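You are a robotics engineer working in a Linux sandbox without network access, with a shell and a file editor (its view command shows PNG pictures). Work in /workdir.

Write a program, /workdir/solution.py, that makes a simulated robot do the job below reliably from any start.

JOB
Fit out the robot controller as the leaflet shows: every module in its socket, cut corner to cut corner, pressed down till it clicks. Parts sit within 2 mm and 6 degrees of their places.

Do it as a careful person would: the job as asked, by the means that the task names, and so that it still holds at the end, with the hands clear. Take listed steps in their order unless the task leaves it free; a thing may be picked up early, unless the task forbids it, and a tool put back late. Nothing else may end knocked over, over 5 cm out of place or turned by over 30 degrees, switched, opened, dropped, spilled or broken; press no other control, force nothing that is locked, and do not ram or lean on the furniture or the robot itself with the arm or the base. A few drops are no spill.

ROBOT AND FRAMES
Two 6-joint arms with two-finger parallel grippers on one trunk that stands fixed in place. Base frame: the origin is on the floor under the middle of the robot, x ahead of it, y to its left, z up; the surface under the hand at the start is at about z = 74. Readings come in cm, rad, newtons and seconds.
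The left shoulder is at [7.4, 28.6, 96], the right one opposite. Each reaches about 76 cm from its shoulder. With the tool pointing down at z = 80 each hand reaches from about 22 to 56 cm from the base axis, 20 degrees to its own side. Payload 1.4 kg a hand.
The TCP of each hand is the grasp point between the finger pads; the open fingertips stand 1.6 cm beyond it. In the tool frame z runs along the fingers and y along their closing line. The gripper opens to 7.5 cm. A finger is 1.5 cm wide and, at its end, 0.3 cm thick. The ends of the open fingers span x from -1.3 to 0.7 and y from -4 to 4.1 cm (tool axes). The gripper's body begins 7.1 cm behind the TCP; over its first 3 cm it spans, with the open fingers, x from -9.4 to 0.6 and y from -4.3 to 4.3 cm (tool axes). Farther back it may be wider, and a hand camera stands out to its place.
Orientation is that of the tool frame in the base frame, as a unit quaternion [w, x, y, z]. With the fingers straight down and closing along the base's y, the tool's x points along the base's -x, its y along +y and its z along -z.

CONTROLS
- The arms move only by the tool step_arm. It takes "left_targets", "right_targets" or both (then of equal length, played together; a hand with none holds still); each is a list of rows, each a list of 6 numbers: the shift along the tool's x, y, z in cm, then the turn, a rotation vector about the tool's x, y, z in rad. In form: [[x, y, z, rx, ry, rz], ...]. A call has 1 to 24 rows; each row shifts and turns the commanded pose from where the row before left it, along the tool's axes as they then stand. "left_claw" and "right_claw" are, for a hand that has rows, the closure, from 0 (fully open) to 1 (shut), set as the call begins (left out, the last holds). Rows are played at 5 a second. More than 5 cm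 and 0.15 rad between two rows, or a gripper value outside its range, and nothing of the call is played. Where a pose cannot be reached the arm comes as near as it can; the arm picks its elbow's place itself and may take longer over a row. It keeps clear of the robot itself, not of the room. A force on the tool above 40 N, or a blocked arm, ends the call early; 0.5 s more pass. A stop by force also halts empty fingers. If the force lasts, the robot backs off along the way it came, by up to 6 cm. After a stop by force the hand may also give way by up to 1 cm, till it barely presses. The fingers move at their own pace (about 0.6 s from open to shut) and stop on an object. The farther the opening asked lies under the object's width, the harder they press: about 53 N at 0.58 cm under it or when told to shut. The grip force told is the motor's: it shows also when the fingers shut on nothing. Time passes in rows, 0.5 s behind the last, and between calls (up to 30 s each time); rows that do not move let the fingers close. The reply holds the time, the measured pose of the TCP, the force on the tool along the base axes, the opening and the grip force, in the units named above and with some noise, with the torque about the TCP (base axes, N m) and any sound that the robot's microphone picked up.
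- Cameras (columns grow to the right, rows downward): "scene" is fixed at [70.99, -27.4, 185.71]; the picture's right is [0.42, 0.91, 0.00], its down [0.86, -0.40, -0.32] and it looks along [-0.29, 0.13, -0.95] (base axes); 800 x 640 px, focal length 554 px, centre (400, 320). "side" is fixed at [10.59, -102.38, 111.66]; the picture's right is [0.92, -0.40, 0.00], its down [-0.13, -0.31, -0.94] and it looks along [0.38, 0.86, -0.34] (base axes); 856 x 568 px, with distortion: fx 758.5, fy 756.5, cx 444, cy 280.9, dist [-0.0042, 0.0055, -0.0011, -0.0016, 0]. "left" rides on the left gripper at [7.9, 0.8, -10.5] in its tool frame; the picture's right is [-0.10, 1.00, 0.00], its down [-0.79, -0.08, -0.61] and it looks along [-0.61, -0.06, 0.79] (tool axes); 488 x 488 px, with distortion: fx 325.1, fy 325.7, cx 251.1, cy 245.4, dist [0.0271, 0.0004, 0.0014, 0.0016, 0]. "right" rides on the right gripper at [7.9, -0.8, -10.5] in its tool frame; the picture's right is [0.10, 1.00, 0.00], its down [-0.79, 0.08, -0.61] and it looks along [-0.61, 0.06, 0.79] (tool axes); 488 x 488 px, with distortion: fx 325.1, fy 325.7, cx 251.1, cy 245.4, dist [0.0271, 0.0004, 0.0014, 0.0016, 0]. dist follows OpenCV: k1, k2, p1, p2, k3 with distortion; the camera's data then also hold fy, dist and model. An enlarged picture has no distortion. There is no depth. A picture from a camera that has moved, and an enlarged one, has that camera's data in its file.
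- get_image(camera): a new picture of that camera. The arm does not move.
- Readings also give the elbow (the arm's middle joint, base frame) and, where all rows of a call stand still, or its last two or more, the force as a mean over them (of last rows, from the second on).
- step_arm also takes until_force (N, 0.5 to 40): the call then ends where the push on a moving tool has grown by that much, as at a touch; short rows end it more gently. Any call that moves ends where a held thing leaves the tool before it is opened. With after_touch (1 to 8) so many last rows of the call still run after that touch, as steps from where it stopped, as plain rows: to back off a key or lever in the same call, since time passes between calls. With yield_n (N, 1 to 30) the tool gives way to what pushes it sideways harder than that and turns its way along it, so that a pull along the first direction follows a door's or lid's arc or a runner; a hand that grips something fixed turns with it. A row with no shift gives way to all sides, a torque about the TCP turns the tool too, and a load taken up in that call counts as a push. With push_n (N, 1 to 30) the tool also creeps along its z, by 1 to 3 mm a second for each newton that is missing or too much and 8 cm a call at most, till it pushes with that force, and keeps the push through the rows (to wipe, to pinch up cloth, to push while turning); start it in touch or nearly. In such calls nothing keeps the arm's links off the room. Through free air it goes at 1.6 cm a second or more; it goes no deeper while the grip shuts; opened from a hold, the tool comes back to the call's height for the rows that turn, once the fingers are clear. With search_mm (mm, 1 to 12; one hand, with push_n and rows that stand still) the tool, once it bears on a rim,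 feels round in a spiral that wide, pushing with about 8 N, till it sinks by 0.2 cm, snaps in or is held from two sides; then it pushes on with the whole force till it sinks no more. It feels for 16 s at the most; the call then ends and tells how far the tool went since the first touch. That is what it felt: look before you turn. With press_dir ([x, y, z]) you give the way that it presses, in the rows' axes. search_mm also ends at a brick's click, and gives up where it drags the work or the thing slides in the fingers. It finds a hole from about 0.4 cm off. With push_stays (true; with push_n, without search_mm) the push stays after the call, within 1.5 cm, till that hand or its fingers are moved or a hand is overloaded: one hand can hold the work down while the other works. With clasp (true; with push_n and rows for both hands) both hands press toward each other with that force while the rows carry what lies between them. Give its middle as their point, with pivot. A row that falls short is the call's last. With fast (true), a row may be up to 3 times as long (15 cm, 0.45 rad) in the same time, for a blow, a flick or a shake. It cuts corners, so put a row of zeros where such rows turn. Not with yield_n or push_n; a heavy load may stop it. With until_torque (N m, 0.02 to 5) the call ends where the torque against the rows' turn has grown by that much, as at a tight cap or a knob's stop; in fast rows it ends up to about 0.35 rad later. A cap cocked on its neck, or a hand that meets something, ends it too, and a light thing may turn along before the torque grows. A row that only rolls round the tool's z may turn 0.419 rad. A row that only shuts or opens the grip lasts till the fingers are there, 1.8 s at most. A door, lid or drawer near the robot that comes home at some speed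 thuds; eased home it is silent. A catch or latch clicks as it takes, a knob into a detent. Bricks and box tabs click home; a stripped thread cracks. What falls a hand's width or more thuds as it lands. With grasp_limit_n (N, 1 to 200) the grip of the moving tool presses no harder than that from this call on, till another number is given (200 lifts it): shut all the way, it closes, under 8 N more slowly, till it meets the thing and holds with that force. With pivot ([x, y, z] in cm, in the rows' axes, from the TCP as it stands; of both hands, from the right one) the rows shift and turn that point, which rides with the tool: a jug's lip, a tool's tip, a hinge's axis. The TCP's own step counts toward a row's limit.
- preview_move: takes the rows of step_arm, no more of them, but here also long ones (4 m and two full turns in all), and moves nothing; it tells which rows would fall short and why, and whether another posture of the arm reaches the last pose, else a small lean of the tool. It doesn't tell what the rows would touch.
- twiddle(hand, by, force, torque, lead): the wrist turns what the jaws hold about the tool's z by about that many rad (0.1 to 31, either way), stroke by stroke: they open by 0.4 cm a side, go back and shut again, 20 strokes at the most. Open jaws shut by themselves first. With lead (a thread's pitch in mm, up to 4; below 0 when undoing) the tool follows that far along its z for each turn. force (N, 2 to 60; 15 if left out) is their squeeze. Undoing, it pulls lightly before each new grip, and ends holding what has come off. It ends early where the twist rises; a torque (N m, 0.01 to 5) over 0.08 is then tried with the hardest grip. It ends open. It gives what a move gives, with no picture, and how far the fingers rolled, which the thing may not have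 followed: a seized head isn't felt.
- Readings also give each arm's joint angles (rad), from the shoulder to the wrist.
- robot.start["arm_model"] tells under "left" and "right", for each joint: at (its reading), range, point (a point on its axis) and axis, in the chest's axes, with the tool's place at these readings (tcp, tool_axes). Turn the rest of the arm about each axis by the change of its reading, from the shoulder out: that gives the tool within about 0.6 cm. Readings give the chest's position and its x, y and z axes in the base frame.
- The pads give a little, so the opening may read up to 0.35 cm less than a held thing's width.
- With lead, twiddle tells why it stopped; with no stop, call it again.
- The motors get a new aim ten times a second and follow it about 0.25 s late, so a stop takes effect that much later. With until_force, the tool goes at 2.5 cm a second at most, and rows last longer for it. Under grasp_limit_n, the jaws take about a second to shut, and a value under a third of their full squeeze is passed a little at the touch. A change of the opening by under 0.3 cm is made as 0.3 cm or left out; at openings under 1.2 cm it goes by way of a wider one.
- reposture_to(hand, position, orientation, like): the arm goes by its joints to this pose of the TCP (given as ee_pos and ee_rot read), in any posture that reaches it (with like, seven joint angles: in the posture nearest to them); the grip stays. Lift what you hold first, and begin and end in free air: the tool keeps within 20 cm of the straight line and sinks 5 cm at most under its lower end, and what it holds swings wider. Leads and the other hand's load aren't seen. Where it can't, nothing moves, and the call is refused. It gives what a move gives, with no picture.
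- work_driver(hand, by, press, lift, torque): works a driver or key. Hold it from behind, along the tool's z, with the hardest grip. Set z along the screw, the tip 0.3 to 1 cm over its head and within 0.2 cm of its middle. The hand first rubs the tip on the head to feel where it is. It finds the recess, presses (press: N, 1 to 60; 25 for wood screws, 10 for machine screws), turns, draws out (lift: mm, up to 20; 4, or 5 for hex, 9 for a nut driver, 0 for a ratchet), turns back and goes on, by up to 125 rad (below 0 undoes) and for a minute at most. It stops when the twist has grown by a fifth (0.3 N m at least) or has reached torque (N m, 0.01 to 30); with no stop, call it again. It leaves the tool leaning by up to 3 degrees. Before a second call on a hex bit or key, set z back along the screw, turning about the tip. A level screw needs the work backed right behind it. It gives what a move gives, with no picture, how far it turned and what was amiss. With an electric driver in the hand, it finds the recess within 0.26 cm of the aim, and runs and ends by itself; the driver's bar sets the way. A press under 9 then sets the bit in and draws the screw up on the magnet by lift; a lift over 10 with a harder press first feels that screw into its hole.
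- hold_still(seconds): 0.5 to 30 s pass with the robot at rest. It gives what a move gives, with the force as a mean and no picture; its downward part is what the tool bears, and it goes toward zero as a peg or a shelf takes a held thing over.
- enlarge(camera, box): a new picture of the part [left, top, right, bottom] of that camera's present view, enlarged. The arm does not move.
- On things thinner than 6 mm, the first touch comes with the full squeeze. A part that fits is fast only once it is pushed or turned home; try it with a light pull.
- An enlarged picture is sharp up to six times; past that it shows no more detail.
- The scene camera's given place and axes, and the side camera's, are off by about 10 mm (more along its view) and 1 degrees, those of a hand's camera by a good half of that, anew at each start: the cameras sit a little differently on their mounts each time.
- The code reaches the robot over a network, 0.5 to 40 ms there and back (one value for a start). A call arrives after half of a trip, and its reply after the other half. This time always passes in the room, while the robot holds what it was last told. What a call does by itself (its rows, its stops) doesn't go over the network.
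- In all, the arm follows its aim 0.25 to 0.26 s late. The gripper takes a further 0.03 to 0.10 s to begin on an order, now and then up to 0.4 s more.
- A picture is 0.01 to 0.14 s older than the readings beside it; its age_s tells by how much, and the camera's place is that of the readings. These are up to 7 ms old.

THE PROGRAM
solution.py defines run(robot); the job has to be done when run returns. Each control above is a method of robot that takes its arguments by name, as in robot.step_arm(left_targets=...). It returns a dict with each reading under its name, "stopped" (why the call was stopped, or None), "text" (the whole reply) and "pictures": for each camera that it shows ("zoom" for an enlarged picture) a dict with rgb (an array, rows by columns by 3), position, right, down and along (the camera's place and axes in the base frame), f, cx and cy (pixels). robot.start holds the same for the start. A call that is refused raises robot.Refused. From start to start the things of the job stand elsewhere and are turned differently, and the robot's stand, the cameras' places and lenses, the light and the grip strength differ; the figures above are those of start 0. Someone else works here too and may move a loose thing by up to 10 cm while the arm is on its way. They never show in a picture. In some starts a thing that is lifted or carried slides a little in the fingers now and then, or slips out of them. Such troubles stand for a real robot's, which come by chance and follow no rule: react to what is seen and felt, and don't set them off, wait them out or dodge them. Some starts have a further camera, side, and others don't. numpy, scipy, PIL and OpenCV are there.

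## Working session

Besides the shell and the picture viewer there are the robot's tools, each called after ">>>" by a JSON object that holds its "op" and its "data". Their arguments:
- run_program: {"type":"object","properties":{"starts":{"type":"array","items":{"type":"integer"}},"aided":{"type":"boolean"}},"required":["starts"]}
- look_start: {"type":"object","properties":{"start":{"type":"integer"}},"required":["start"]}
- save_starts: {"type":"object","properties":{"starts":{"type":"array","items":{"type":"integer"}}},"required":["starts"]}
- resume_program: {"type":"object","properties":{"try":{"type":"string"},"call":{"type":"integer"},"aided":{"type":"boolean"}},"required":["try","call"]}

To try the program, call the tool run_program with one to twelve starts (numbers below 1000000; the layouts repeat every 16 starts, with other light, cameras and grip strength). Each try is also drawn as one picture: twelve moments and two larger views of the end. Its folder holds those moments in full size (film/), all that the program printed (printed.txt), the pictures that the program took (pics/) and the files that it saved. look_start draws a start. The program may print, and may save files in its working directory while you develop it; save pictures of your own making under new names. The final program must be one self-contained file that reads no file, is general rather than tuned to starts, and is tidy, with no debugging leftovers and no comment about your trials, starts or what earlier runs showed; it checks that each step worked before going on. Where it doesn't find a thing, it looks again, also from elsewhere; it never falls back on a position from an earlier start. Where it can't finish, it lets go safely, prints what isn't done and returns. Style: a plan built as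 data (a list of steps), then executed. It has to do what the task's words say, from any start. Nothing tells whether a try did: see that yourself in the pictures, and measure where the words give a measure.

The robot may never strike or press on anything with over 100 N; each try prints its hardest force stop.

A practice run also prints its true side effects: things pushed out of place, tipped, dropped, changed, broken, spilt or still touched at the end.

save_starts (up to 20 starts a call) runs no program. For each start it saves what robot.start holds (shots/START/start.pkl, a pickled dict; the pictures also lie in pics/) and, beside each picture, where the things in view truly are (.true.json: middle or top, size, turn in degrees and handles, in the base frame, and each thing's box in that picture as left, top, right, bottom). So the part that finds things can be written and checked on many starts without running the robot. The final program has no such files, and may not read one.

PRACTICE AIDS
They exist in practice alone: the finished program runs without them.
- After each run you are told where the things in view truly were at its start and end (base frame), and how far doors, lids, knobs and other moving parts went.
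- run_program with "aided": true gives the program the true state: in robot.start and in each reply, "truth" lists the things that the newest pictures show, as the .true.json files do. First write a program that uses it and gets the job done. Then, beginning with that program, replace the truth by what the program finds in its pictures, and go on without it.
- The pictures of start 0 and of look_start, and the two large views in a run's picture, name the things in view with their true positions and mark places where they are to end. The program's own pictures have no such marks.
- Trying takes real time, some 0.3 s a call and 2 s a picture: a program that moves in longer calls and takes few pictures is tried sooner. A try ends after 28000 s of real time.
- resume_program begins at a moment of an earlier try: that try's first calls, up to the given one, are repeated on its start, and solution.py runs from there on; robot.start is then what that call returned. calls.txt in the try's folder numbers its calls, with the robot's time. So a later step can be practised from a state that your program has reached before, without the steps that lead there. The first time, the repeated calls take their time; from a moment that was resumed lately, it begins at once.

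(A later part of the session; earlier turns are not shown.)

```bash
cd /workdir; cat src/45_space.py src/50_planning.py
```

```text
# ---------------------------------------------------------------- free space


class Relief:
    """The height of everything that stands on the table, in layers grown by several margins."""

    CELL, LOW, SHAPE = 0.2, np.array([-20.0, -90.0]), (600, 900)
    FINE, COARSE, WIDE, LINKS = range(4)
    MARGINS = ((0.25, 0.1), (1.1, 0.45), (2.6, 1.8), (5.5, 5.0))

    def __init__(self, things=(), under=None):
        self.layers = (np.stack([np.full(self.SHAPE, TABLE + up, np.float32) for _, up in self.MARGINS])
                       if under is None else under.layers.copy())
        for solid, pose in things:
            self.add(solid, pose)

    def add(self, solid, pose):
        normals = solid.normals @ pose[:3, :3].T
        corners = apply(pose, solid.corners)
        for layer, (out, up) in zip(self.layers, self.MARGINS):
            low, high = self.cells(corners.min(0) - out), self.cells(corners.max(0) + out) + 1
            x, y = (self.LOW[k] + np.arange(low[k], high[k]) * self.CELL for k in (0, 1))
            top, foot = np.full((len(x), len(y)), corners[:, 2].max() + up), -np.inf
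            for (nx, ny, nz), offset in zip(normals, solid.offsets - normals @ pose[:3, 3]):
                room = out * math.hypot(nx, ny) + up * abs(nz) - offset - nx * x[:, None] - ny * y
                if nz > 1e-4:
                    top = np.minimum(top, room / nz)
                else:
                    foot = np.maximum(foot, room / min(nz, -1e-4))
            window = layer[low[0]:high[0], low[1]:high[1]]
            np.maximum(window, np.where(top >= foot, top, 0), out=window, casting="unsafe")

    def cells(self, points):
        return np.clip(np.rint((points[..., :2] - self.LOW) / self.CELL).astype(int), 0, np.array(self.SHAPE) - 1)

    def room(self, layer, points):
        """The least height of a set of points (last axis but one) over a layer."""
        cells = self.cells(points)
        return (points[..., 2] - self.layers[layer][cells[..., 0], cells[..., 1]]).min(-1)

    def rooms(self, layer, points, spots):
        """The same for several sets of points, each shifted to each of several spots."""
        strides = (self.SHAPE[1], 1)
        cells = (np.rint(points[..., :2] / self.CELL).astype(int) @ strides)[..., None] + self.cells(spots) @ strides
        return (points[..., 2:].astype(np.float32) - self.layers[layer].take(cells, mode="clip")).min(-2)

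    def hand_room(self, tools, opening):
        return np.minimum(self.room(self.FINE, apply(tools, finger_points(opening))),
                          self.room(self.COARSE, apply(tools, body_points(opening))))

    def arm_room(self, hand, joints):
        links = link_frames(hand, joints)
        centres = [links[3] @ (6.5, 0, -7.4, 1), links[4] @ (0, 0, 0, 1), links[5] @ (0, 0, -5, 1)]
        return self.room(self.LINKS, np.stack(centres, -2)[..., :3])


def find_way(kinematics, relief, start, goal, points):
    """Joint readings from start to goal, and for each whether it is in the open: straight up, across, straight down.

    points outline the hand and its load in the tool's axes.
    """
    def readings(poses):
        return kinematics.allowed(kinematics.joints(poses, STRAIGHTEST))

    def rising(pose, extra):
        lift = max(0.0, 0.3 - relief.room(Relief.WIDE, apply(pose, points))) + extra
        return readings(shift(np.linspace(0, min(lift, 30), int(lift) + 2)[:, None] * EZ) @ pose)

    part = np.linspace(0, 1, 60)[1:-1, None]
    for extra, pull in ((0, 0), (2, 0), (4, 0), (7, 0), (4, 7), (11, 0), (9, 8), (7, 15), (15, 10), (15, 20)):
        up, down = rising(start, extra), rising(goal, extra)[::-1]
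        across = up[-1] * (1 - part) + down[0] * part
        if pull:
            poses = kinematics.tool(across)
            inward = unit((SHOULDER[kinematics.hand] - poses[:, :3, 3]) * (1, 1, 0))
            across = readings(shift(inward * pull * np.sin(part * math.pi)) @ poses)
        way = np.vstack([up, across, down])
        if (relief.room(Relief.WIDE, apply(kinematics.tool(across), points)).min() > -0.3
                and relief.arm_room(kinematics.hand, way).min() > -1 and np.abs(np.diff(way, axis=0)).max() < 0.3):
            return way, np.repeat([False, True, False], [len(up), len(across), len(down)])
    return None

# ---------------------------------------------------------------- choosing grasps and places

PAD = np.array([(x, 0, z) for z in np.arange(-1.9, TIP, 0.2) for x in np.arange(-2.9, FRONT, 0.2)
                if x > np.interp(-z, -FINGER[:, 0], FINGER[:, 1])])
TIP_CORNERS = np.array([(FRONT, 0, TIP), (-0.4, 0, TIP)])
APPROACHES = [quarter + angle for quarter in (0, 90, 180, 270) for angle in (0, 10, 20, 30, 35, 40, 45, 50, 55, 60, 70, 80)]
TABLE_GAP, SOCKET_GAP = 1.2, 0.7
MOVE_COST = 4.0


class Grasps:
    """Ways to hold a module, as poses of the tool in the module's axes."""

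    def __init__(self, kind, poses):
        poses = np.array(poses)
        widths = np.round(np.abs(poses[:, :3, 1])) @ kind.size
        pads = apply(poses, PAD)
        sides = poses[:, None, :3, 1] * (widths[:, None, None] / 2 - 0.03)
        touch = np.minimum(kind.body.gap(pads + sides) < 0, kind.body.gap(pads - sides) < 0)
        areas = touch.sum(1) * 0.04 + 1e-6
        self.kind, self.poses, self.widths = kind, poses, widths
        self.middles = np.sum(pads * touch[..., None], 1) * 0.04 / areas[:, None]
        self.costs = np.where(areas > 0.3, 0.8 / areas, 9) + np.linalg.norm(self.middles, axis=1) * kind.size.prod() / 400
        self.costs += np.clip(2 * (widths + 1.0 - WIDEST), 0, None)
        self.points = {gap: [np.array([apply(pose, outline(min(width + gap, WIDEST))) for pose, width in zip(poses, widths)])
                             for outline in (finger_points, body_points)] for gap in (TABLE_GAP, SOCKET_GAP)}

    def holding(self, hands, relief, pose, spots=None, gap=TABLE_GAP, least=0.0):
        """What it costs each hand to hold the module so, at pose, shifted to each spot: [hand, grasp, spot]."""
        if spots is None:
            spots = np.round(pose[None, :3, 3] * (1, 1, 0))
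            pose = shift(-spots[0]) @ pose
        costs = np.full((len(hands), len(self.poses), len(spots)), np.inf, np.float32)
        tools = pose @ self.poses
        fingers, body = (apply(pose, points) for points in self.points[gap])
        which = np.flatnonzero((np.abs(tools[:, 2, 1]) < 0.6) & (tools[:, 2, 2] < -0.3) & (body[..., 2].min(1) > TABLE + 0.4))
        room = relief.rooms(Relief.COARSE, body[which], spots)
        grasp, spot = np.nonzero((room > least) & (relief.rooms(Relief.FINE, fingers[which], spots) > 0))
        crowding = 0.6 * np.clip(1 - room[grasp, spot] / 1.5, 0, 1) + 4 * np.abs(tools[which[grasp], 2, 1])
        tools = tools[which[grasp]]
        tools[:, :3, 3] += spots[spot]
        for index, hand in enumerate(hands):
            near = np.flatnonzero(np.linalg.norm(tools[:, :2, 3] - SHOULDER[hand.name][:2], axis=1) < 75)
            joints = hand.kinematics.joints(tools[near], rough=True)
            cost = hand.kinematics.strain(joints, least * 5 * DEG) + hand.dislike(tools[near])
            near, joints, cost = (each[np.isfinite(cost)] for each in (near, joints, cost))
            above = hand.kinematics.joints(shift(3 * EZ) @ tools[near], rough=True)
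            clear = np.isfinite(hand.kinematics.strain(above, -2 * DEG)) & (relief.arm_room(hand.name, joints) > 0)
            costs[index, which[grasp[near]], spot[near]] = np.where(clear, cost + crowding[near], np.inf)
        return costs

    def seating(self, hands, relief, seat):
        """What it costs each hand to press the module home, held so: [hand, grasp]."""
        tilts = np.arccos(np.clip(-self.poses[:, 2, 2], -1, 1))
        costs = self.holding(hands, relief, seat, gap=SOCKET_GAP)[..., 0] + (tilts / (30 * DEG)) ** 2
        return np.where(tilts < 46 * DEG, costs + np.linalg.norm(self.middles[:, :2], axis=1), np.inf)


@functools.cache
def grasps_of(kind):
    half, poses = kind.size / 2, []
    for axis, sign, angle, variant in itertools.product(range(3), (1, -1), APPROACHES, (0, 1)):
        across, along = [each for each in np.eye(3) if not each[axis]]
        way = math.cos(angle * DEG) * across + math.sin(angle * DEG) * along
        turn = np.column_stack([np.cross(sign * np.eye(3)[axis], way), sign * np.eye(3)[axis], way])
        if axis == 0:
            spot, beyond = (half[2] - (1.4, 0.9)[variant]) * EZ, (1.5, 1.0)[variant]
        else:
            spot, beyond = -variant * np.sign(round(way @ along, 6)) * min(2.0, half @ along - 0.9) * along, 1.5
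        low, high = 0.2 - half + (SOCKET_DEPTH + 0.1) * EZ * (axis == 0), half - 0.2
        pose = frame(turn, spot + (beyond - TIP) * way - 0.1 * turn[:, 0])
        corners, steep = apply(pose, TIP_CORNERS), np.abs(way) > 0.3
        over = ((corners - np.where(way > 0, high, low))[:, steep] / way[steep]).max()
        entry = ((spot + np.sign(way) * half)[steep] / way[steep]).min()
        poses.append(shift(-max(0.0, over, entry + beyond - 3.3) * way) @ pose)
    return Grasps(kind, poses)


class Routes:
    """The cheapest ways to bring a module to its seat, setting it down on the way as often as it takes."""

    def __init__(self, grasps, hands, relief, direct, board, spots, faces=(UPRIGHT, LYING, ON_EDGE)):
        self.grasps, self.hands, self.spots, self.direct = grasps, hands, spots, direct
        self.turns = [resting(grasps.kind, rot(yaw * DEG * EZ) @ face, (0, 0)) for face in faces for yaw in range(0, 360, 30)]
        self.holds = np.full(self.direct.shape + (len(self.turns), len(spots)), np.inf, np.float32)
        for index, turn in enumerate(self.turns):
            free = np.flatnonzero(relief.rooms(Relief.WIDE, apply(turn, grasps.kind.skin) * (1, 1, 0) + TABLE * EZ, spots) > -2)
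            self.holds[:, :, index, free] = grasps.holding(hands, relief, turn, spots[free], least=0.25)
        self.extra = 0.02 * np.linalg.norm(spots[:, :2] - board[:2, 3], axis=1) + 0.4 * np.array(
            [abs(turn[2, 1]) for turn in self.turns])[:, None]
        self.onward = self.direct
        for _ in range(4):
            self.values = (self.holds + self.taking()[..., None, None].astype(np.float32)).min((0, 1))
            self.onward = np.minimum(self.direct, self.setting_down().min((2, 3)))

    def taking(self):
        """What it costs from here on, once a hand takes the module by a grasp."""
        return self.onward + self.grasps.costs + MOVE_COST

    def setting_down(self, dead_end=np.inf):
        """What it costs from here on, once the module is set down: [hand, grasp, turn, spot]."""
        return self.holds + (np.minimum(self.values, dead_end) + self.extra).astype(np.float32)

    def place(self, costs):
        turn, spot = np.unravel_index(costs.argmin(), costs.shape)
        return shift(self.spots[spot]) @ self.turns[turn]


@dataclass
class Carry:
    """Take a part by a grasp and bring it to a pose on the table, or into a socket."""
    part: object
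    hand: object
    grasp: np.ndarray
    place: np.ndarray = None
    socket: str = ""


@dataclass
class Drag:
    """Pull a part over the table with the shut fingertips on its top."""
    part: object
    hand: object
    touch: np.ndarray
    vector: np.ndarray


@dataclass
class Tamp:
    """Press a part that stands in its socket home with the shut fingertips."""
    part: object
    hand: object
    touch: np.ndarray


def touches(hand, point):
    """Poses of the tool in which the tip of the shut fingers is at a point, each with a cost for its slant."""
    out = point - SHOULDER[hand.name]
    for swing, tilt, roll in itertools.product((0, -30, 30, -60, 60), (0, 15, 30, 42, 52, 60), (0, 90, -90)):
        touch = tool_pose(None, math.atan2(out[1], out[0]) / DEG + swing, tilt, 0, roll)
        tip = apply(touch, TIP_CORNERS)
        yield shift(point - tip[tip[:, 2] < tip[:, 2].min() + 0.05].mean(0)) @ touch, tilt / 60


def plan_drag(part, routes, relief, on_table):
    """The drag after which the part is easiest to take, or at least nearer; None if there is none."""
    kind, hands, middle = part.kind, routes.hands, part.pose[:3, 3]
    vectors = np.array([far * np.array([math.cos(a), math.sin(a), 0]) for far in (4, 7, 11, 16, 22)
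                        for a in np.arange(24) * 15 * DEG])
    skin = apply(part.pose, kind.skin)
    sole = (skin - 0.45 * unit((skin - middle) * (1, 1, 0))) * (1, 1, 0) + TABLE * EZ
    sweep = np.linspace(0, 1, 16)[1:, None, None, None] * vectors[:, None]
    vectors = vectors[(relief.room(Relief.FINE, sole + sweep).min(0) > -0.5) & on_table(middle + vectors)]
    if not len(vectors):
        return None
    ends, here = middle * (1, 1, 0) + vectors, shift(-middle * (1, 1, 0)) @ part.pose
    ease = [(routes.grasps.holding(hands, relief, frame(rot(yaw * DEG * EZ)) @ here, ends, least=0.25)
             + routes.taking()[..., None]).min((0, 1)) for yaw in (-20, 0, 20)]
    reach = np.min([np.linalg.norm(ends[:, :2] - SHOULDER[name][:2], axis=1) for name in HANDS], 0)
    costs = np.minimum(ease, 30 + 0.3 * np.abs(reach - 42)).mean(0) + 0.12 * np.linalg.norm(vectors, axis=1)
    top, best = skin[:, 2].max(), (np.inf, None)
    spread = np.sort(kind.size[np.abs(part.pose[2, :3]) < 0.7])[0] / 2 - 0.7
    for hand, short in itertools.product(hands, (0, max(spread, 0))):
        out = unit((middle - SHOULDER[hand.name]) * (1, 1, 0))
        for touch, slant in touches(hand, np.append((middle - short * out)[:2], top)):
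            tools = shift(np.linspace(0, 1, 7)[:, None, None] * vectors) @ touch
            effort = hand.kinematics.strain(hand.kinematics.joints(tools, rough=True), -2 * DEG).max(0) + hand.dislike(touch)
            if np.isfinite(effort).any():
                total = np.where(relief.hand_room(tools, 0).min(0) > 0.3, costs + effort + 0.6 * short + slant, np.inf)
                if total.min() < best[0]:
                    best = (total.min(), Drag(part, hand, inv(part.pose) @ touch, vectors[total.argmin()]))
    return best[1]


class Planner:
    """Says what to do next to get a part into a socket."""

    def __init__(self, cell):
        self.cell, self.hands = cell, list(cell.hands.values())

    def spots(self, clear_of=()):
        board = self.cell.board
        spots = np.stack(np.meshgrid(np.arange(23.0, board[0, 3] + 8, 3), np.arange(-57.0, 58, 3), [0]), -1).reshape(-1, 3)
        spots = spots[self.cell.on_table(spots, 7)]
        for part in clear_of:
            spots = spots[np.linalg.norm(spots[:, :2] - part.pose[:2, 3], axis=1) > 19]
        return spots

    def next_socket(self, kind):
        return next(name for name in self.cell.empty() if SOCKETS[name][0] is kind)

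    def filled(self, *without):
        """The relief as it will be with the board full."""
        return Relief([(SOCKETS[name][0].body, self.cell.seat(name)) for name in self.cell.empty()],
                      self.cell.relief(*without))

    def routes(self, part, clear_of=(), grasps=None, later=False):
        grasps, relief = grasps or grasps_of(part.kind), self.cell.relief(part)
        direct = grasps.seating(self.hands, relief, self.cell.seat(self.next_socket(part.kind)))
        return Routes(grasps, self.hands, self.filled(part) if later else relief, direct, self.cell.board,
                      self.spots(clear_of))

    def starts(self, part, relief):
        """The cost of each grasp where the part now is."""
        return grasps_of(part.kind).holding(self.hands, relief, part.pose)[..., 0]

    def filling(self, socket):
        """The next action for a socket; None once it is filled."""
        for part in self.cell.parts:
            if part.socket == socket:
                return None if part.home or part.tamps > 3 else self.tamping(part)
        kind, seat = SOCKETS[socket][0], self.cell.seat(socket)
        grasps, options = grasps_of(kind), []
        for part in self.cell.loose():
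            if part.kind is kind:
                relief = self.cell.relief(part)
                starts = self.starts(part, relief)
                options.append((part, starts, starts + grasps.costs + grasps.seating(self.hands, relief, seat)))
        if not options:
            raise Trouble(f"no {kind.name} is found")
        part, starts, direct = min(options, key=lambda option: (option[2].min(), option[1].min()))
        if direct.min() > 8:
            routes = self.routes(part)
            totals = starts + routes.taking() - MOVE_COST
            if not np.isfinite(totals.min()):
                return self.freeing(part, routes)
            if totals.min() < direct.min() - 0.5:
                hand, grasp = np.unravel_index(totals.argmin(), totals.shape)
                return Carry(part, self.hands[hand], grasps.poses[grasp], routes.place(routes.setting_down()[hand, grasp]))
        hand, grasp = np.unravel_index(direct.argmin(), direct.shape)
        return Carry(part, self.hands[hand], grasps.poses[grasp], socket=socket)

    def tamping(self, part):
        relief, options = self.cell.relief(part), []
        for hand in self.hands:
            for touch, slant in touches(hand, apply(part.pose, part.kind.size[2] / 2 * EZ)):
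                if relief.hand_room(touch, 0) > 0.3:
                    effort = hand.kinematics.strain(hand.kinematics.joints(touch)) + hand.dislike(touch)
                    options.append((effort + 3 * slant, hand, inv(part.pose) @ touch))
        cost, hand, touch = min(options, key=lambda option: option[0], default=(np.inf, None, None))
        if not np.isfinite(cost):
            raise Trouble(f"no finger reaches the top of the {part.kind.name}")
        return Tamp(part, hand, touch)

    def rescue(self):
        """An action for a part that would be hard to take once the board is full; None if there is no such part."""
        behind = [(part, apply(inv(self.cell.board), part.pose[:3, 3])) for part in self.cell.loose()]
        behind = [(abs(x), part) for part, (x, y, _) in behind if y > 0 and abs(x) < 30]
        for _, part in sorted(behind, key=lambda pair: -pair[0]):
            routes = self.routes(part, later=True)
            if (self.starts(part, self.filled(part)) + routes.taking()).min() > 3 * MOVE_COST + 8:
                return self.aside(part, routes) or self.freeing(part, routes)
        return None

    def aside(self, part, routes):
        """Take a part to where it is best placed for its own turn; None if it cannot be taken."""
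        places = routes.setting_down(40)
        totals = self.starts(part, self.cell.relief(part)) + routes.grasps.costs + places.min((2, 3))
        if not np.isfinite(totals.min()):
            return None
        hand, grasp = np.unravel_index(totals.argmin(), totals.shape)
        return Carry(part, self.hands[hand], routes.grasps.poses[grasp], routes.place(places[hand, grasp]))

    def unloading(self, hand):
        """Where to set down what a hand holds."""
        kind, held = hand.load
        routes = self.routes(Part(kind, held), grasps=Grasps(kind, [*grasps_of(kind).poses, inv(held)]))
        places = routes.setting_down(40)[self.hands.index(hand), -1]
        if not np.isfinite(places.min()):
            raise Trouble(f"there is no place for the {kind.name}")
        return routes.place(places)

    def freeing(self, part, routes):
        """No grasp leads on from where the part is: clear a neighbour away, or drag the part."""
        drag = plan_drag(part, routes, self.cell.relief(part), self.cell.on_table) if lies_flat(part) else None
        others = sorted((other for other in self.cell.loose() if other is not part and apart(other.pose, part.pose)[0] < 18),
                        key=lambda other: apart(other.pose, part.pose)[0])
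        helpful = [other for other in others
                   if np.isfinite((self.starts(part, self.cell.relief(part, other)) + routes.taking()).min())]
        for other in helpful + ([] if drag else others):
            action = self.aside(other, self.routes(other, [part], later=True))
            if action:
                return action
        for other in [] if drag else filter(lies_flat, others):
            drag = drag or plan_drag(other, self.routes(other, [part]), self.cell.relief(other), self.cell.on_table)
        if drag is None:
            raise Trouble(f"the {part.kind.name} is out of reach")
        return drag


def lies_flat(part):
    return np.abs(part.pose[2, :3]).max() > 0.995 and part.pose[2, 3] - part.kind.rise(part.pose) < TABLE + 0.5
```

```bash
cd /workdir; cat src/55_hand.py src/60_cell.py
```

```text
# ---------------------------------------------------------------- driving one arm

class Trouble(Exception):
    """A step did not go as planned."""


class Hand:
    """One arm with its gripper and camera.

    aim is the commanded pose and read the pose that the motors report; tool is where the fingers truly are.
    trail is how far each joint last stayed behind its aim in free air. clicks counts the clicks heard in its moves.
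    shunned lists the poses of the tool in which something went wrong.
    """

    def __init__(self, robot, name):
        self.robot, self.name, self.kinematics = robot, name, Kinematics(name)
        self.take(robot.start)
        self.aim = self.read
        self.lens = View(robot.start["pictures"][name])
        self.told_mount = self.mount = inv(self.read) @ self.lens.pose
        self.load, self.trail, self.clicks, self.shunned = None, np.zeros(6), 0, []

    def take(self, reply):
        w, x, y, z = reply[self.name + "_ee_rot"]
        self.read = frame(Rotation.from_quat((x, y, z, w)).as_matrix(), reply[self.name + "_ee_pos"])
        self.opening = reply[self.name + "_opening"]
        self.force = np.array(reply[self.name + "_contact_force"])

    @property
    def joints(self):
        return inverse(self.name, self.read)

    @property
    def tool(self):
        return self.kinematics.tool(self.joints)

    def reading_at(self, pose):
        return forward(self.name, self.kinematics.joints(pose, STRAIGHTEST))

    def failure(self, text, pose=None):
        """Shun a pose, or the present one; gives the trouble to raise."""
        self.shunned.append(self.tool if pose is None else pose)
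        return Trouble(text)

    def dislike(self, tools):
        """A cost for poses of the tool that are like a shunned one."""
        cost = np.zeros(tools.shape[:-2])
        for pose in self.shunned:
            near = np.linalg.norm((tools[..., :3, 3] - pose[:3, 3]) * (1, 1, 0.25), axis=-1) < 3
            cost += 2.0 * (near & (np.sum(tools[..., :3, :3] * pose[:3, :3], (-1, -2)) > 2.92))
        return cost

    def play(self, aims, gape=None):
        """Command a row for each of up to 24 poses; tells why the arm stopped short, if it did."""
        order = {self.name + "_targets": [six_of(inv(a) @ b).tolist() for a, b in zip([self.aim] + list(aims), aims)]}
        if gape is not None:
            order[self.name + "_claw"] = 1 - min(gape, WIDEST) / WIDEST
        try:
            reply = self.robot.step_arm(**order)
        except self.robot.Refused as refusal:
            raise Trouble(f"a move of the {self.name} arm is refused: {refusal}") from refusal
        self.take(reply)
        lines = reply["text"].splitlines()
        self.clicks += any(line.startswith("heard") and ("snap" in line or "click" in line) for line in lines)
        stop = reply["stopped"] or next((line for line in lines if "out of reach" in line), None)
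        self.aim = self.read if stop else aims[-1]
        return stop

    def follow(self, aims, paces, gape=None):
        """Go through closely spaced poses, at so many cm a row, with a gentle start and end."""
        aims = [self.aim] + list(aims)
        lengths = [max(far / pace, turn / (2.0 * pace), 1e-6)
                   for (far, turn), pace in zip(map(apart, aims, aims[1:]), np.broadcast_to(paces, len(aims) - 1))]
        passed = np.concatenate([[0], np.cumsum(lengths)])
        calls = math.ceil(passed[-1] / 20)
        for call in range(calls):
            length = passed[-1] / calls
            speeds = np.array([0.5] + [1.0] * math.ceil(length - 1.3) + [0.55, 0.25] if length > 1 else [1.0])
            places = np.interp((call + np.cumsum(speeds) / speeds.sum()) * length, passed, np.arange(len(aims)))
            before = np.minimum(places.astype(int), len(aims) - 2)
            stop = self.play([between(aims[i], aims[i + 1], place - i) for i, place in zip(before, places)], gape)
            if stop and "left the tool" in stop:
                raise Trouble(f"a module has slipped out of the {self.name} hand")
            if stop:
                raise self.failure(f"the {self.name} arm was stopped on its way", aims[-1])

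    def grip(self, gape):
        self.play([self.aim] * 2, gape)

    def outline(self, gape):
        points = [finger_points(gape), body_points(gape)]
        return np.vstack(points + ([apply(self.load[1], self.load[0].skin)] if self.load else []))

    def travel(self, goal, relief, gape=None):
        """Go to a pose by a way that clears everything."""
        start = self.kinematics.tool(inverse(self.name, self.aim))
        found = find_way(self.kinematics, relief, start, goal, self.outline(max(self.opening, gape or 0)))
        if found is None:
            raise self.failure(f"the {self.name} arm finds no free way", goal)
        way, in_open = found
        self.follow(forward(self.name, way), np.where(in_open, 3.8, 2.0), gape)
        self.arrive(way[-1])

    def arrive(self, joints):
        """Make sure that the arm has come near these readings, in free air."""
        wanted = forward(self.name, joints)
        for mend in (lambda: self.play([self.aim] * 2), lambda: self.aim_anew(wanted), lambda: self.play([self.aim] * 4)):
            far, turn = apart(self.read, wanted)
            if (far < 0.8 and turn < 2) or far > 6 or turn > 15:
                break
            mend()
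        far, turn = apart(self.read, wanted)
        if far > 1.3 or turn > 3:
            self.aim_anew(self.read)
            raise self.failure(f"the {self.name} arm does not get to its place", self.kinematics.tool(joints))

    def aim_anew(self, pose):
        """Command a near pose outright, since after a stop the aim is known only roughly."""
        x, y, z, w = Rotation.from_matrix(pose[:3, :3]).as_quat().tolist()
        try:
            self.take(self.robot.reposture_to(hand=self.name, position=pose[:3, 3].tolist(), orientation=[w, x, y, z],
                                              like=np.insert(inverse(self.name, pose), 2, 0).tolist()))
        except self.robot.Refused:
            return
        self.aim = pose

    def slide(self, vector, pace=1.0, gape=None):
        """Shift the tool truly by a vector, keeping what the aim is ahead of the reading."""
        tool = self.kinematics.tool(inverse(self.name, self.aim))
        parts = np.linspace(0, 1, int(np.linalg.norm(vector)) + 2)[1:, None]
        self.follow(self.reading_at(shift(parts * vector) @ tool), pace, gape)

    def lag(self):
        """How far the tool stays above its aim."""
        return self.read[2, 3] - self.aim[2, 3]

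    def sink(self, goal, within=1.0, point=(0, 0, TIP), step=0.35):
        """Go down to a pose in short steps, steering a point of the tool by the readings to within so many cm.

        Ends early where the tool bears on something. Gives how far it stays above the pose.
        """
        wanted, point, stalls = self.reading_at(goal), np.array([*point, 1]), 0
        free = self.lag()
        for _ in range(40):
            miss = ((wanted - self.read) @ point)[:3]
            across, level = np.linalg.norm(miss[:2]), miss[2] > -0.1
            steady = across < within * (1 + 0.2 * stalls) and apart(wanted, self.read)[1] < 0.8 + 0.2 * stalls
            if (level and steady) or self.lag() > free + 1.4:
                break
            stalls += level
            down = np.clip(miss[2], -step if across < 0.3 else -step / 3, 0)
            mend = between(self.read, shift(-miss[2] * EZ) @ wanted, 0.9 if across > 0.2 else 0.7) @ inv(self.read)
            self.follow([shift(down * EZ) @ mend @ self.aim], 1.0)
            free = min(free, self.lag())
        self.trail = inverse(self.name, self.aim) - self.joints
        return -miss[2]

    def touch_down(self, most, step=0.3):
        """Go on down till the tool bears on something, and ease off; tells whether it met anything."""
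        free = self.lag()
        for _ in range(math.ceil(most / step)):
            self.slide(-step * EZ)
            free = min(free, self.lag())
            if self.lag() > free + 0.55:
                self.slide((self.lag() - free - 0.15) * EZ)
                return True
        return False

    def straining(self, joints, point, force):
        """The aim's lead in each of the soft joints with which a point of the tool pushes with a force."""
        links = link_frames(self.name, joints)
        axes, origins = joint_screws(self.name, links)
        lead = np.cross(axes, (apply(links[-1], point) - origins) / 100) @ force / JOINT_STIFFNESS
        return lead * min(1.0, 0.56 / max(np.abs(lead).max(), 1e-9))

    def softness(self, pose, point):
        """How far (cm) the aim has to lead for each newton of a downward push."""
        joints = self.kinematics.joints(pose, STRAIGHTEST)
        lead = self.straining(joints, point, -EZ)
        return max(apart(forward(self.name, joints), forward(self.name, joints + lead))[0], 34 * np.abs(lead).max())

    def push(self, point, stages):
        """In one call go through stages: poses of the tool, each with the force with which a point of it pushes."""
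        goals = [inverse(self.name, self.aim)]
        for pose, force in stages:
            joints = self.kinematics.joints(pose, STRAIGHTEST)
            goal = joints + self.trail + self.straining(joints, point, force)
            goal[2] = max(goal[2], FOREARM_RISE + 5 * DEG)
            goals.append(np.clip(goal, JOINT_LOW + DEG, JOINT_HIGH - DEG))
        ends = forward(self.name, np.array(goals))
        lengths = np.array([max(far, turn / 1.7, 0.01) for far, turn in map(apart, ends, ends[1:])])
        counts = next((counts for counts in np.ceil(lengths / np.arange(1.5, 4.7, 0.1)[:, None]) if counts.sum() < 24), None)
        if counts is None:
            raise self.failure(f"the {self.name} arm cannot push so far")
        way = [np.linspace(a, b, int(count) + 1)[1:] for a, b, count in zip(goals, goals[1:], counts)]
        return self.play(list(forward(self.name, np.vstack(way + goals[-1:]))))

    def picture(self, box=None):
        """A view from the hand's camera, posed as well as the arm is known."""
        if box is None:
            picture = self.robot.get_image(camera=self.name)["pictures"][self.name]
        else:
            picture = self.robot.enlarge(camera=self.name, box=box)["pictures"]["zoom"]
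        self.read = camera_pose(picture) @ inv(self.told_mount)
        return self.pose_view(View(picture))

    def close_up(self, point, half):
        return self.picture(zoom_box(self.pose_view(self.lens), point, half))

    def pose_view(self, view):
        view.pose = self.tool @ self.mount
        view.blockers = gripper_blockers(self.tool, self.opening)
        return view

    def learn(self, board, fit):
        """The board, which stands at board, was seen at fit.pose: correct the arm's model."""
        carry = adjoint(inv(self.tool) @ fit.pose)
        self.kinematics.learn(self.joints, board @ inv(fit.pose) @ self.tool, carry @ fit.spread @ carry.T)


def tool_pose(place, bearing=0.0, tilt=0.0, lean=0.0, roll=0.0):
    """The tool tilted outward along a bearing, then leant and rolled; degrees."""
    turn = rot(bearing * DEG * EZ) @ rot(-tilt * DEG * EY) @ rot(lean * DEG * EX) @ rot(roll * DEG * EZ)
    return frame(turn @ DOWN, place)

# ---------------------------------------------------------------- what is known of the workplace


@dataclass(eq=False)
class Part:
    kind: Kind
    pose: np.ndarray
    socket: str = ""
    home: bool = False
    tamps: int = 0


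class Cell:
    """The robot's two hands and the things on the table."""

    RESTS = (((6, 52, 101), 90), ((22, 50, 108), 50), ((-4, 50, 104), 108))

    def __init__(self, robot):
        self.robot = robot
        self.hands = {name: Hand(robot, name) for name in HANDS}
        self.parts, self.board, self.leaflet, self.table = [], None, None, None
        self.levelling, self.robot_place, self.overview, self.table_colour = np.eye(4), np.eye(4), None, None

    def fixtures(self):
        things = [(solid, self.robot_place) for solid in ROBOT_SOLIDS]
        if self.board is None:
            return things + [(box((18, -80, TABLE), (64, 80, TABLE + 9)), np.eye(4)),
                             (box((64, -80, TABLE), (95, 80, TABLE + 28)), np.eye(4))]
        return things + [(solid, self.board) for solid in BOARD_SOLIDS] + [(LEAFLET.solid, self.leaflet)]

    def things(self, *without):
        return self.fixtures() + [(part.kind.body, part.pose) for part in self.parts if part not in without]

    def relief(self, *without):
        return Relief(self.things(*without))

    def loose(self):
        return [part for part in self.parts if not part.socket]

    def empty(self):
        return [name for name in SOCKETS if all(part.socket != name for part in self.parts)]

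    def seat(self, socket):
        return self.board @ seat_of(socket)

    def on_table(self, points, margin=5.0):
        rim = self.table[:, :2].astype(np.float32)
        return np.array([cv2.pointPolygonTest(rim, (x, y), True) > margin for x, y in points[:, :2]], bool)

    def screens(self, *without):
        """What may hide a thing from a camera."""
        return [(solid, pose, 0.1) for solid, pose in self.things(*without)]

    def rest(self, hand, which=0):
        """Bring a hand out of the other's way and out of the scene camera's."""
        (x, y, z), bearing = self.RESTS[which]
        side = SIDE[hand.name]
        goal = hand.kinematics.tool(inverse(hand.name, tool_pose((x, y * side, z), bearing * side)))
        if apart(hand.tool, goal)[0] > 2:
            hand.travel(goal, self.relief(), None if hand.load else WIDEST)

    def make_way_for(self, hand):
        for other in self.hands.values():
            if other is not hand:
                self.rest(other)

    def look_over(self):
        picture = self.robot.get_image(camera="scene")["pictures"]["scene"]
        self.overview = View(picture, self.levelling @ camera_pose(picture))
        self.table_colour = table_colour(self.overview)

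    def look_at(self, point, half):
        picture = self.robot.enlarge(camera="scene", box=zoom_box(self.overview, point, half))["pictures"]["zoom"]
        return View(picture, self.overview.pose)

    def find_fixtures(self):
        """Find the board, level the scene camera on it, and find the leaflet and the table's edges."""
        self.look_over()
        for guess in board_guesses(self.overview, self.table_colour):
            turned = [guess @ frame(rot(yaw * DEG * EZ), z * EZ) for yaw in np.arange(-6, 7, 1.5) for z in (-2, 0, 2)]
            view = self.look_at(guess[:3, 3], 21)
            fit = find_board([view], turned, 60, (3, 3, 3, 0.03, 0.03, 0.1))
            if fit.support < 0.35:
                continue
            views = [view] + [self.look_at(apply(fit.pose, x * EX), 11) for x in (-9, 9)]
            fit = fit_edges(views, BOARD, fit.pose, (3, 3, 3, 0.05, 0.05, 0.1), (6, 4, 3, 2, 2))
            if fit.support > 0.45:
                yaw = math.atan2(fit.pose[1, 0], fit.pose[0, 0])
                board = frame(rot(yaw * EZ), (*fit.pose[:2, 3], TABLE + RIM_HEIGHT))
                self.levelling = board @ inv(fit.pose) @ self.levelling
                self.overview.pose = board @ inv(fit.pose) @ self.overview.pose
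                leaflet = find_leaflet(self.overview, self.table_colour, board)
                if leaflet is None:
                    raise Trouble("the leaflet is not found")
                self.board, self.leaflet, self.table = board, leaflet, find_table(self.overview, self.table_colour)
                return
        raise Trouble("the board is not found")

    def missing(self):
        wanted = [kind for kind, _, _ in SOCKETS.values()]
        for part in self.parts:
            wanted.remove(part.kind)
        return wanted

    def search(self, view, table, closer):
        """Look for the missing modules in a view; closer(point, half) gives a nearer view of a place."""
        for colour in dict.fromkeys(kind.colour for kind in self.missing()):
            wanted = [kind for kind in self.missing() if kind.colour == colour]
            unexplained = np.zeros(view.rgb.shape[:2], np.uint8)
            cv2.fillConvexPoly(unexplained, np.int32(view.project(self.table)), 1)
            for solid, pose in self.things():
                blot(unexplained, view, solid, pose, 0.4)
            fitting = likeness(view, table, colour) * unexplained
            pixels = view.f / (view.pose[2, 3] - TABLE)
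            finds, chosen = [], []
            for _ in range(len(wanted) + 8):
                patch = peak(fitting, pixels, max(kind.size[1] for kind in wanted))
                if patch is None:
                    break
                point = view.on_level(patch, TABLE + 2)
                near = closer(point, 7.5)
                near.blockers += self.screens()
                options = {kind: recognise(near, table, kind, point, 3)[0] for kind in dict.fromkeys(wanted)}
                kind, (score, pose) = max(options.items(), key=lambda option: option[1][0])
                cv2.circle(fitting, np.int32(patch), int(1.5 * pixels), 0, -1)
                if score > 0.5 and all(apart(pose, other)[0] > 1.3 for _, other in finds):
                    finds.append((options, pose))
                    blot(fitting, view, kind.body, pose, 0.5)
                    scores = np.array([[options[kind][0] for kind in wanted] for options, _ in finds])
                    chosen = [(wanted[k], *finds[i][0][wanted[k]]) for i, k in zip(*linear_sum_assignment(-scores))]
                    if sum(score > 0.65 for _, score, _ in chosen) == len(wanted):
                        break
            self.parts += [Part(kind, pose) for kind, score, pose in chosen if score > 0.5]

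    def survey(self):
        """With the arms out of the way, find every module whose place is not known."""
        for which in range(len(self.RESTS)):
            for hand in self.hands.values():
                self.rest(hand, which)
            if self.board is None:
                try:
                    self.find_fixtures()
                except Trouble:
                    continue
            else:
                self.look_over()
            self.search(self.overview, self.table_colour, self.look_at)
            if not self.missing():
                break
        if self.board is None:
            raise Trouble("the board and its leaflet are not found")

    def refresh(self):
        """Strike off the parts in whose place the scene camera shows bare table, and look for all that are missing."""
        self.look_over()
        bare = likeness(self.overview, self.table_colour, "table")
        for part in self.loose():
            inner = self.overview.project(apply(part.pose, 0.6 * part.kind.skin))
            if self.overview.colours(inner[:, None], bare).mean() > 0.4:
                self.parts.remove(part)
        if self.missing():
            self.survey()

    def outlooks(self, hand, count):
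        """Tool poses, as unlike as may be, from which the hand's camera sees much of the board."""
        side, poses = SIDE[hand.name], []
        for along, tilt, lean, roll, far in itertools.product((-9, 0, 9), (-10, 5, 20, 32), (-25, 0, 25),
                                                              (-80, -40, 0, 40, 80), (23, 31)):
            target = apply(self.board, np.array([along, -2, 0]))
            out = target - SHOULDER[hand.name]
            turn = tool_pose(None, math.atan2(out[1], out[0]) / DEG, tilt, lean, roll)
            sight = turn[:3, :3] @ unit(np.array([-0.36, 0, 0.93]))
            if sight[2] < -0.6:
                poses.append(shift(target - far * sight - turn[:3, :3] @ hand.mount[:3, 3]) @ turn)
        poses, relief = np.array(poses), self.relief()
        joints = hand.kinematics.joints(poses)
        fine = ((hand.kinematics.strain(joints, 2 * DEG) < 1) & (relief.room(Relief.LINKS, apply(poses, hand.outline(WIDEST))) > 0)
                & (relief.arm_room(hand.name, joints) > 1) & (poses[:, 1, 3] * side > -15))
        poses, joints = poses[fine], joints[fine] * (2, 1, 1, 1, 1, 0.4)
        picks = [int(np.argmin(np.linalg.norm(joints - np.median(joints, 0), axis=1)))]
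        while len(picks) < count:
            picks.append(int(np.linalg.norm(joints[:, None] - joints[picks], axis=2).min(1).argmax()))
        tour = picks[:1]
        while len(tour) < len(set(picks)):
            tour.append(min(set(picks) - set(tour), key=lambda i: np.abs(joints[i] - joints[tour[-1]]).max()))
        return poses[tour]

    def calibrate(self, hand):
        """Learn where the hand's camera sits, and what the arm's readings mean, from views of the board."""
        relief, shots = self.relief(), []
        for pose in self.outlooks(hand, 10):
            try:
                hand.travel(shift(1.5 * EZ) @ pose, relief, WIDEST)
                hand.slide(-1.5 * EZ)
            except Trouble:
                continue
            hand.play([hand.aim])
            view = hand.picture()
            view.pose, view.blockers = hand.told_mount, []
            shots.append((hand.read, view))
        fingers = find_fingers([view for _, view in shots[:4]], hand.opening)
        if fingers.support < 0.5:
            raise Trouble(f"the {hand.name} camera does not show the fingers as expected")
        hand.mount, now = inv(fingers.pose) @ hand.told_mount, hand.read
        for _ in range(2):
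            failed = []
            for hand.read, view in shots:
                hand.pose_view(view).blockers += self.screens()[len(self.fixtures()):]
                swing = (2 if hand.kinematics.sightings else 4) * DEG
                guesses = [hand.tool @ frame(rot(np.multiply(turn, swing)), z * EZ) @ inv(hand.tool) @ self.board
                           for turn in itertools.product((-1, 0, 1), repeat=3) for z in (-1.5, 0, 1.5)]
                fit = find_board([view], guesses, 70, (2, 2, 2, 0.1, 0.1, 0.1))
                if fit.support > 0.55:
                    hand.learn(self.board, fit)
                else:
                    failed.append((hand.read, view))
            shots = failed
        hand.read = now
        if len(hand.kinematics.sightings) < 5:
            raise Trouble(f"the {hand.name} camera does not make out the board")
        self.rest(hand)
        offsets = [tool[:3, 3] - forward(each.name, joints)[:3, 3]
                   for each in self.hands.values() for joints, tool, _ in each.kinematics.sightings]
        self.robot_place = shift(np.mean(offsets, 0) * (1, 1, 0))
```

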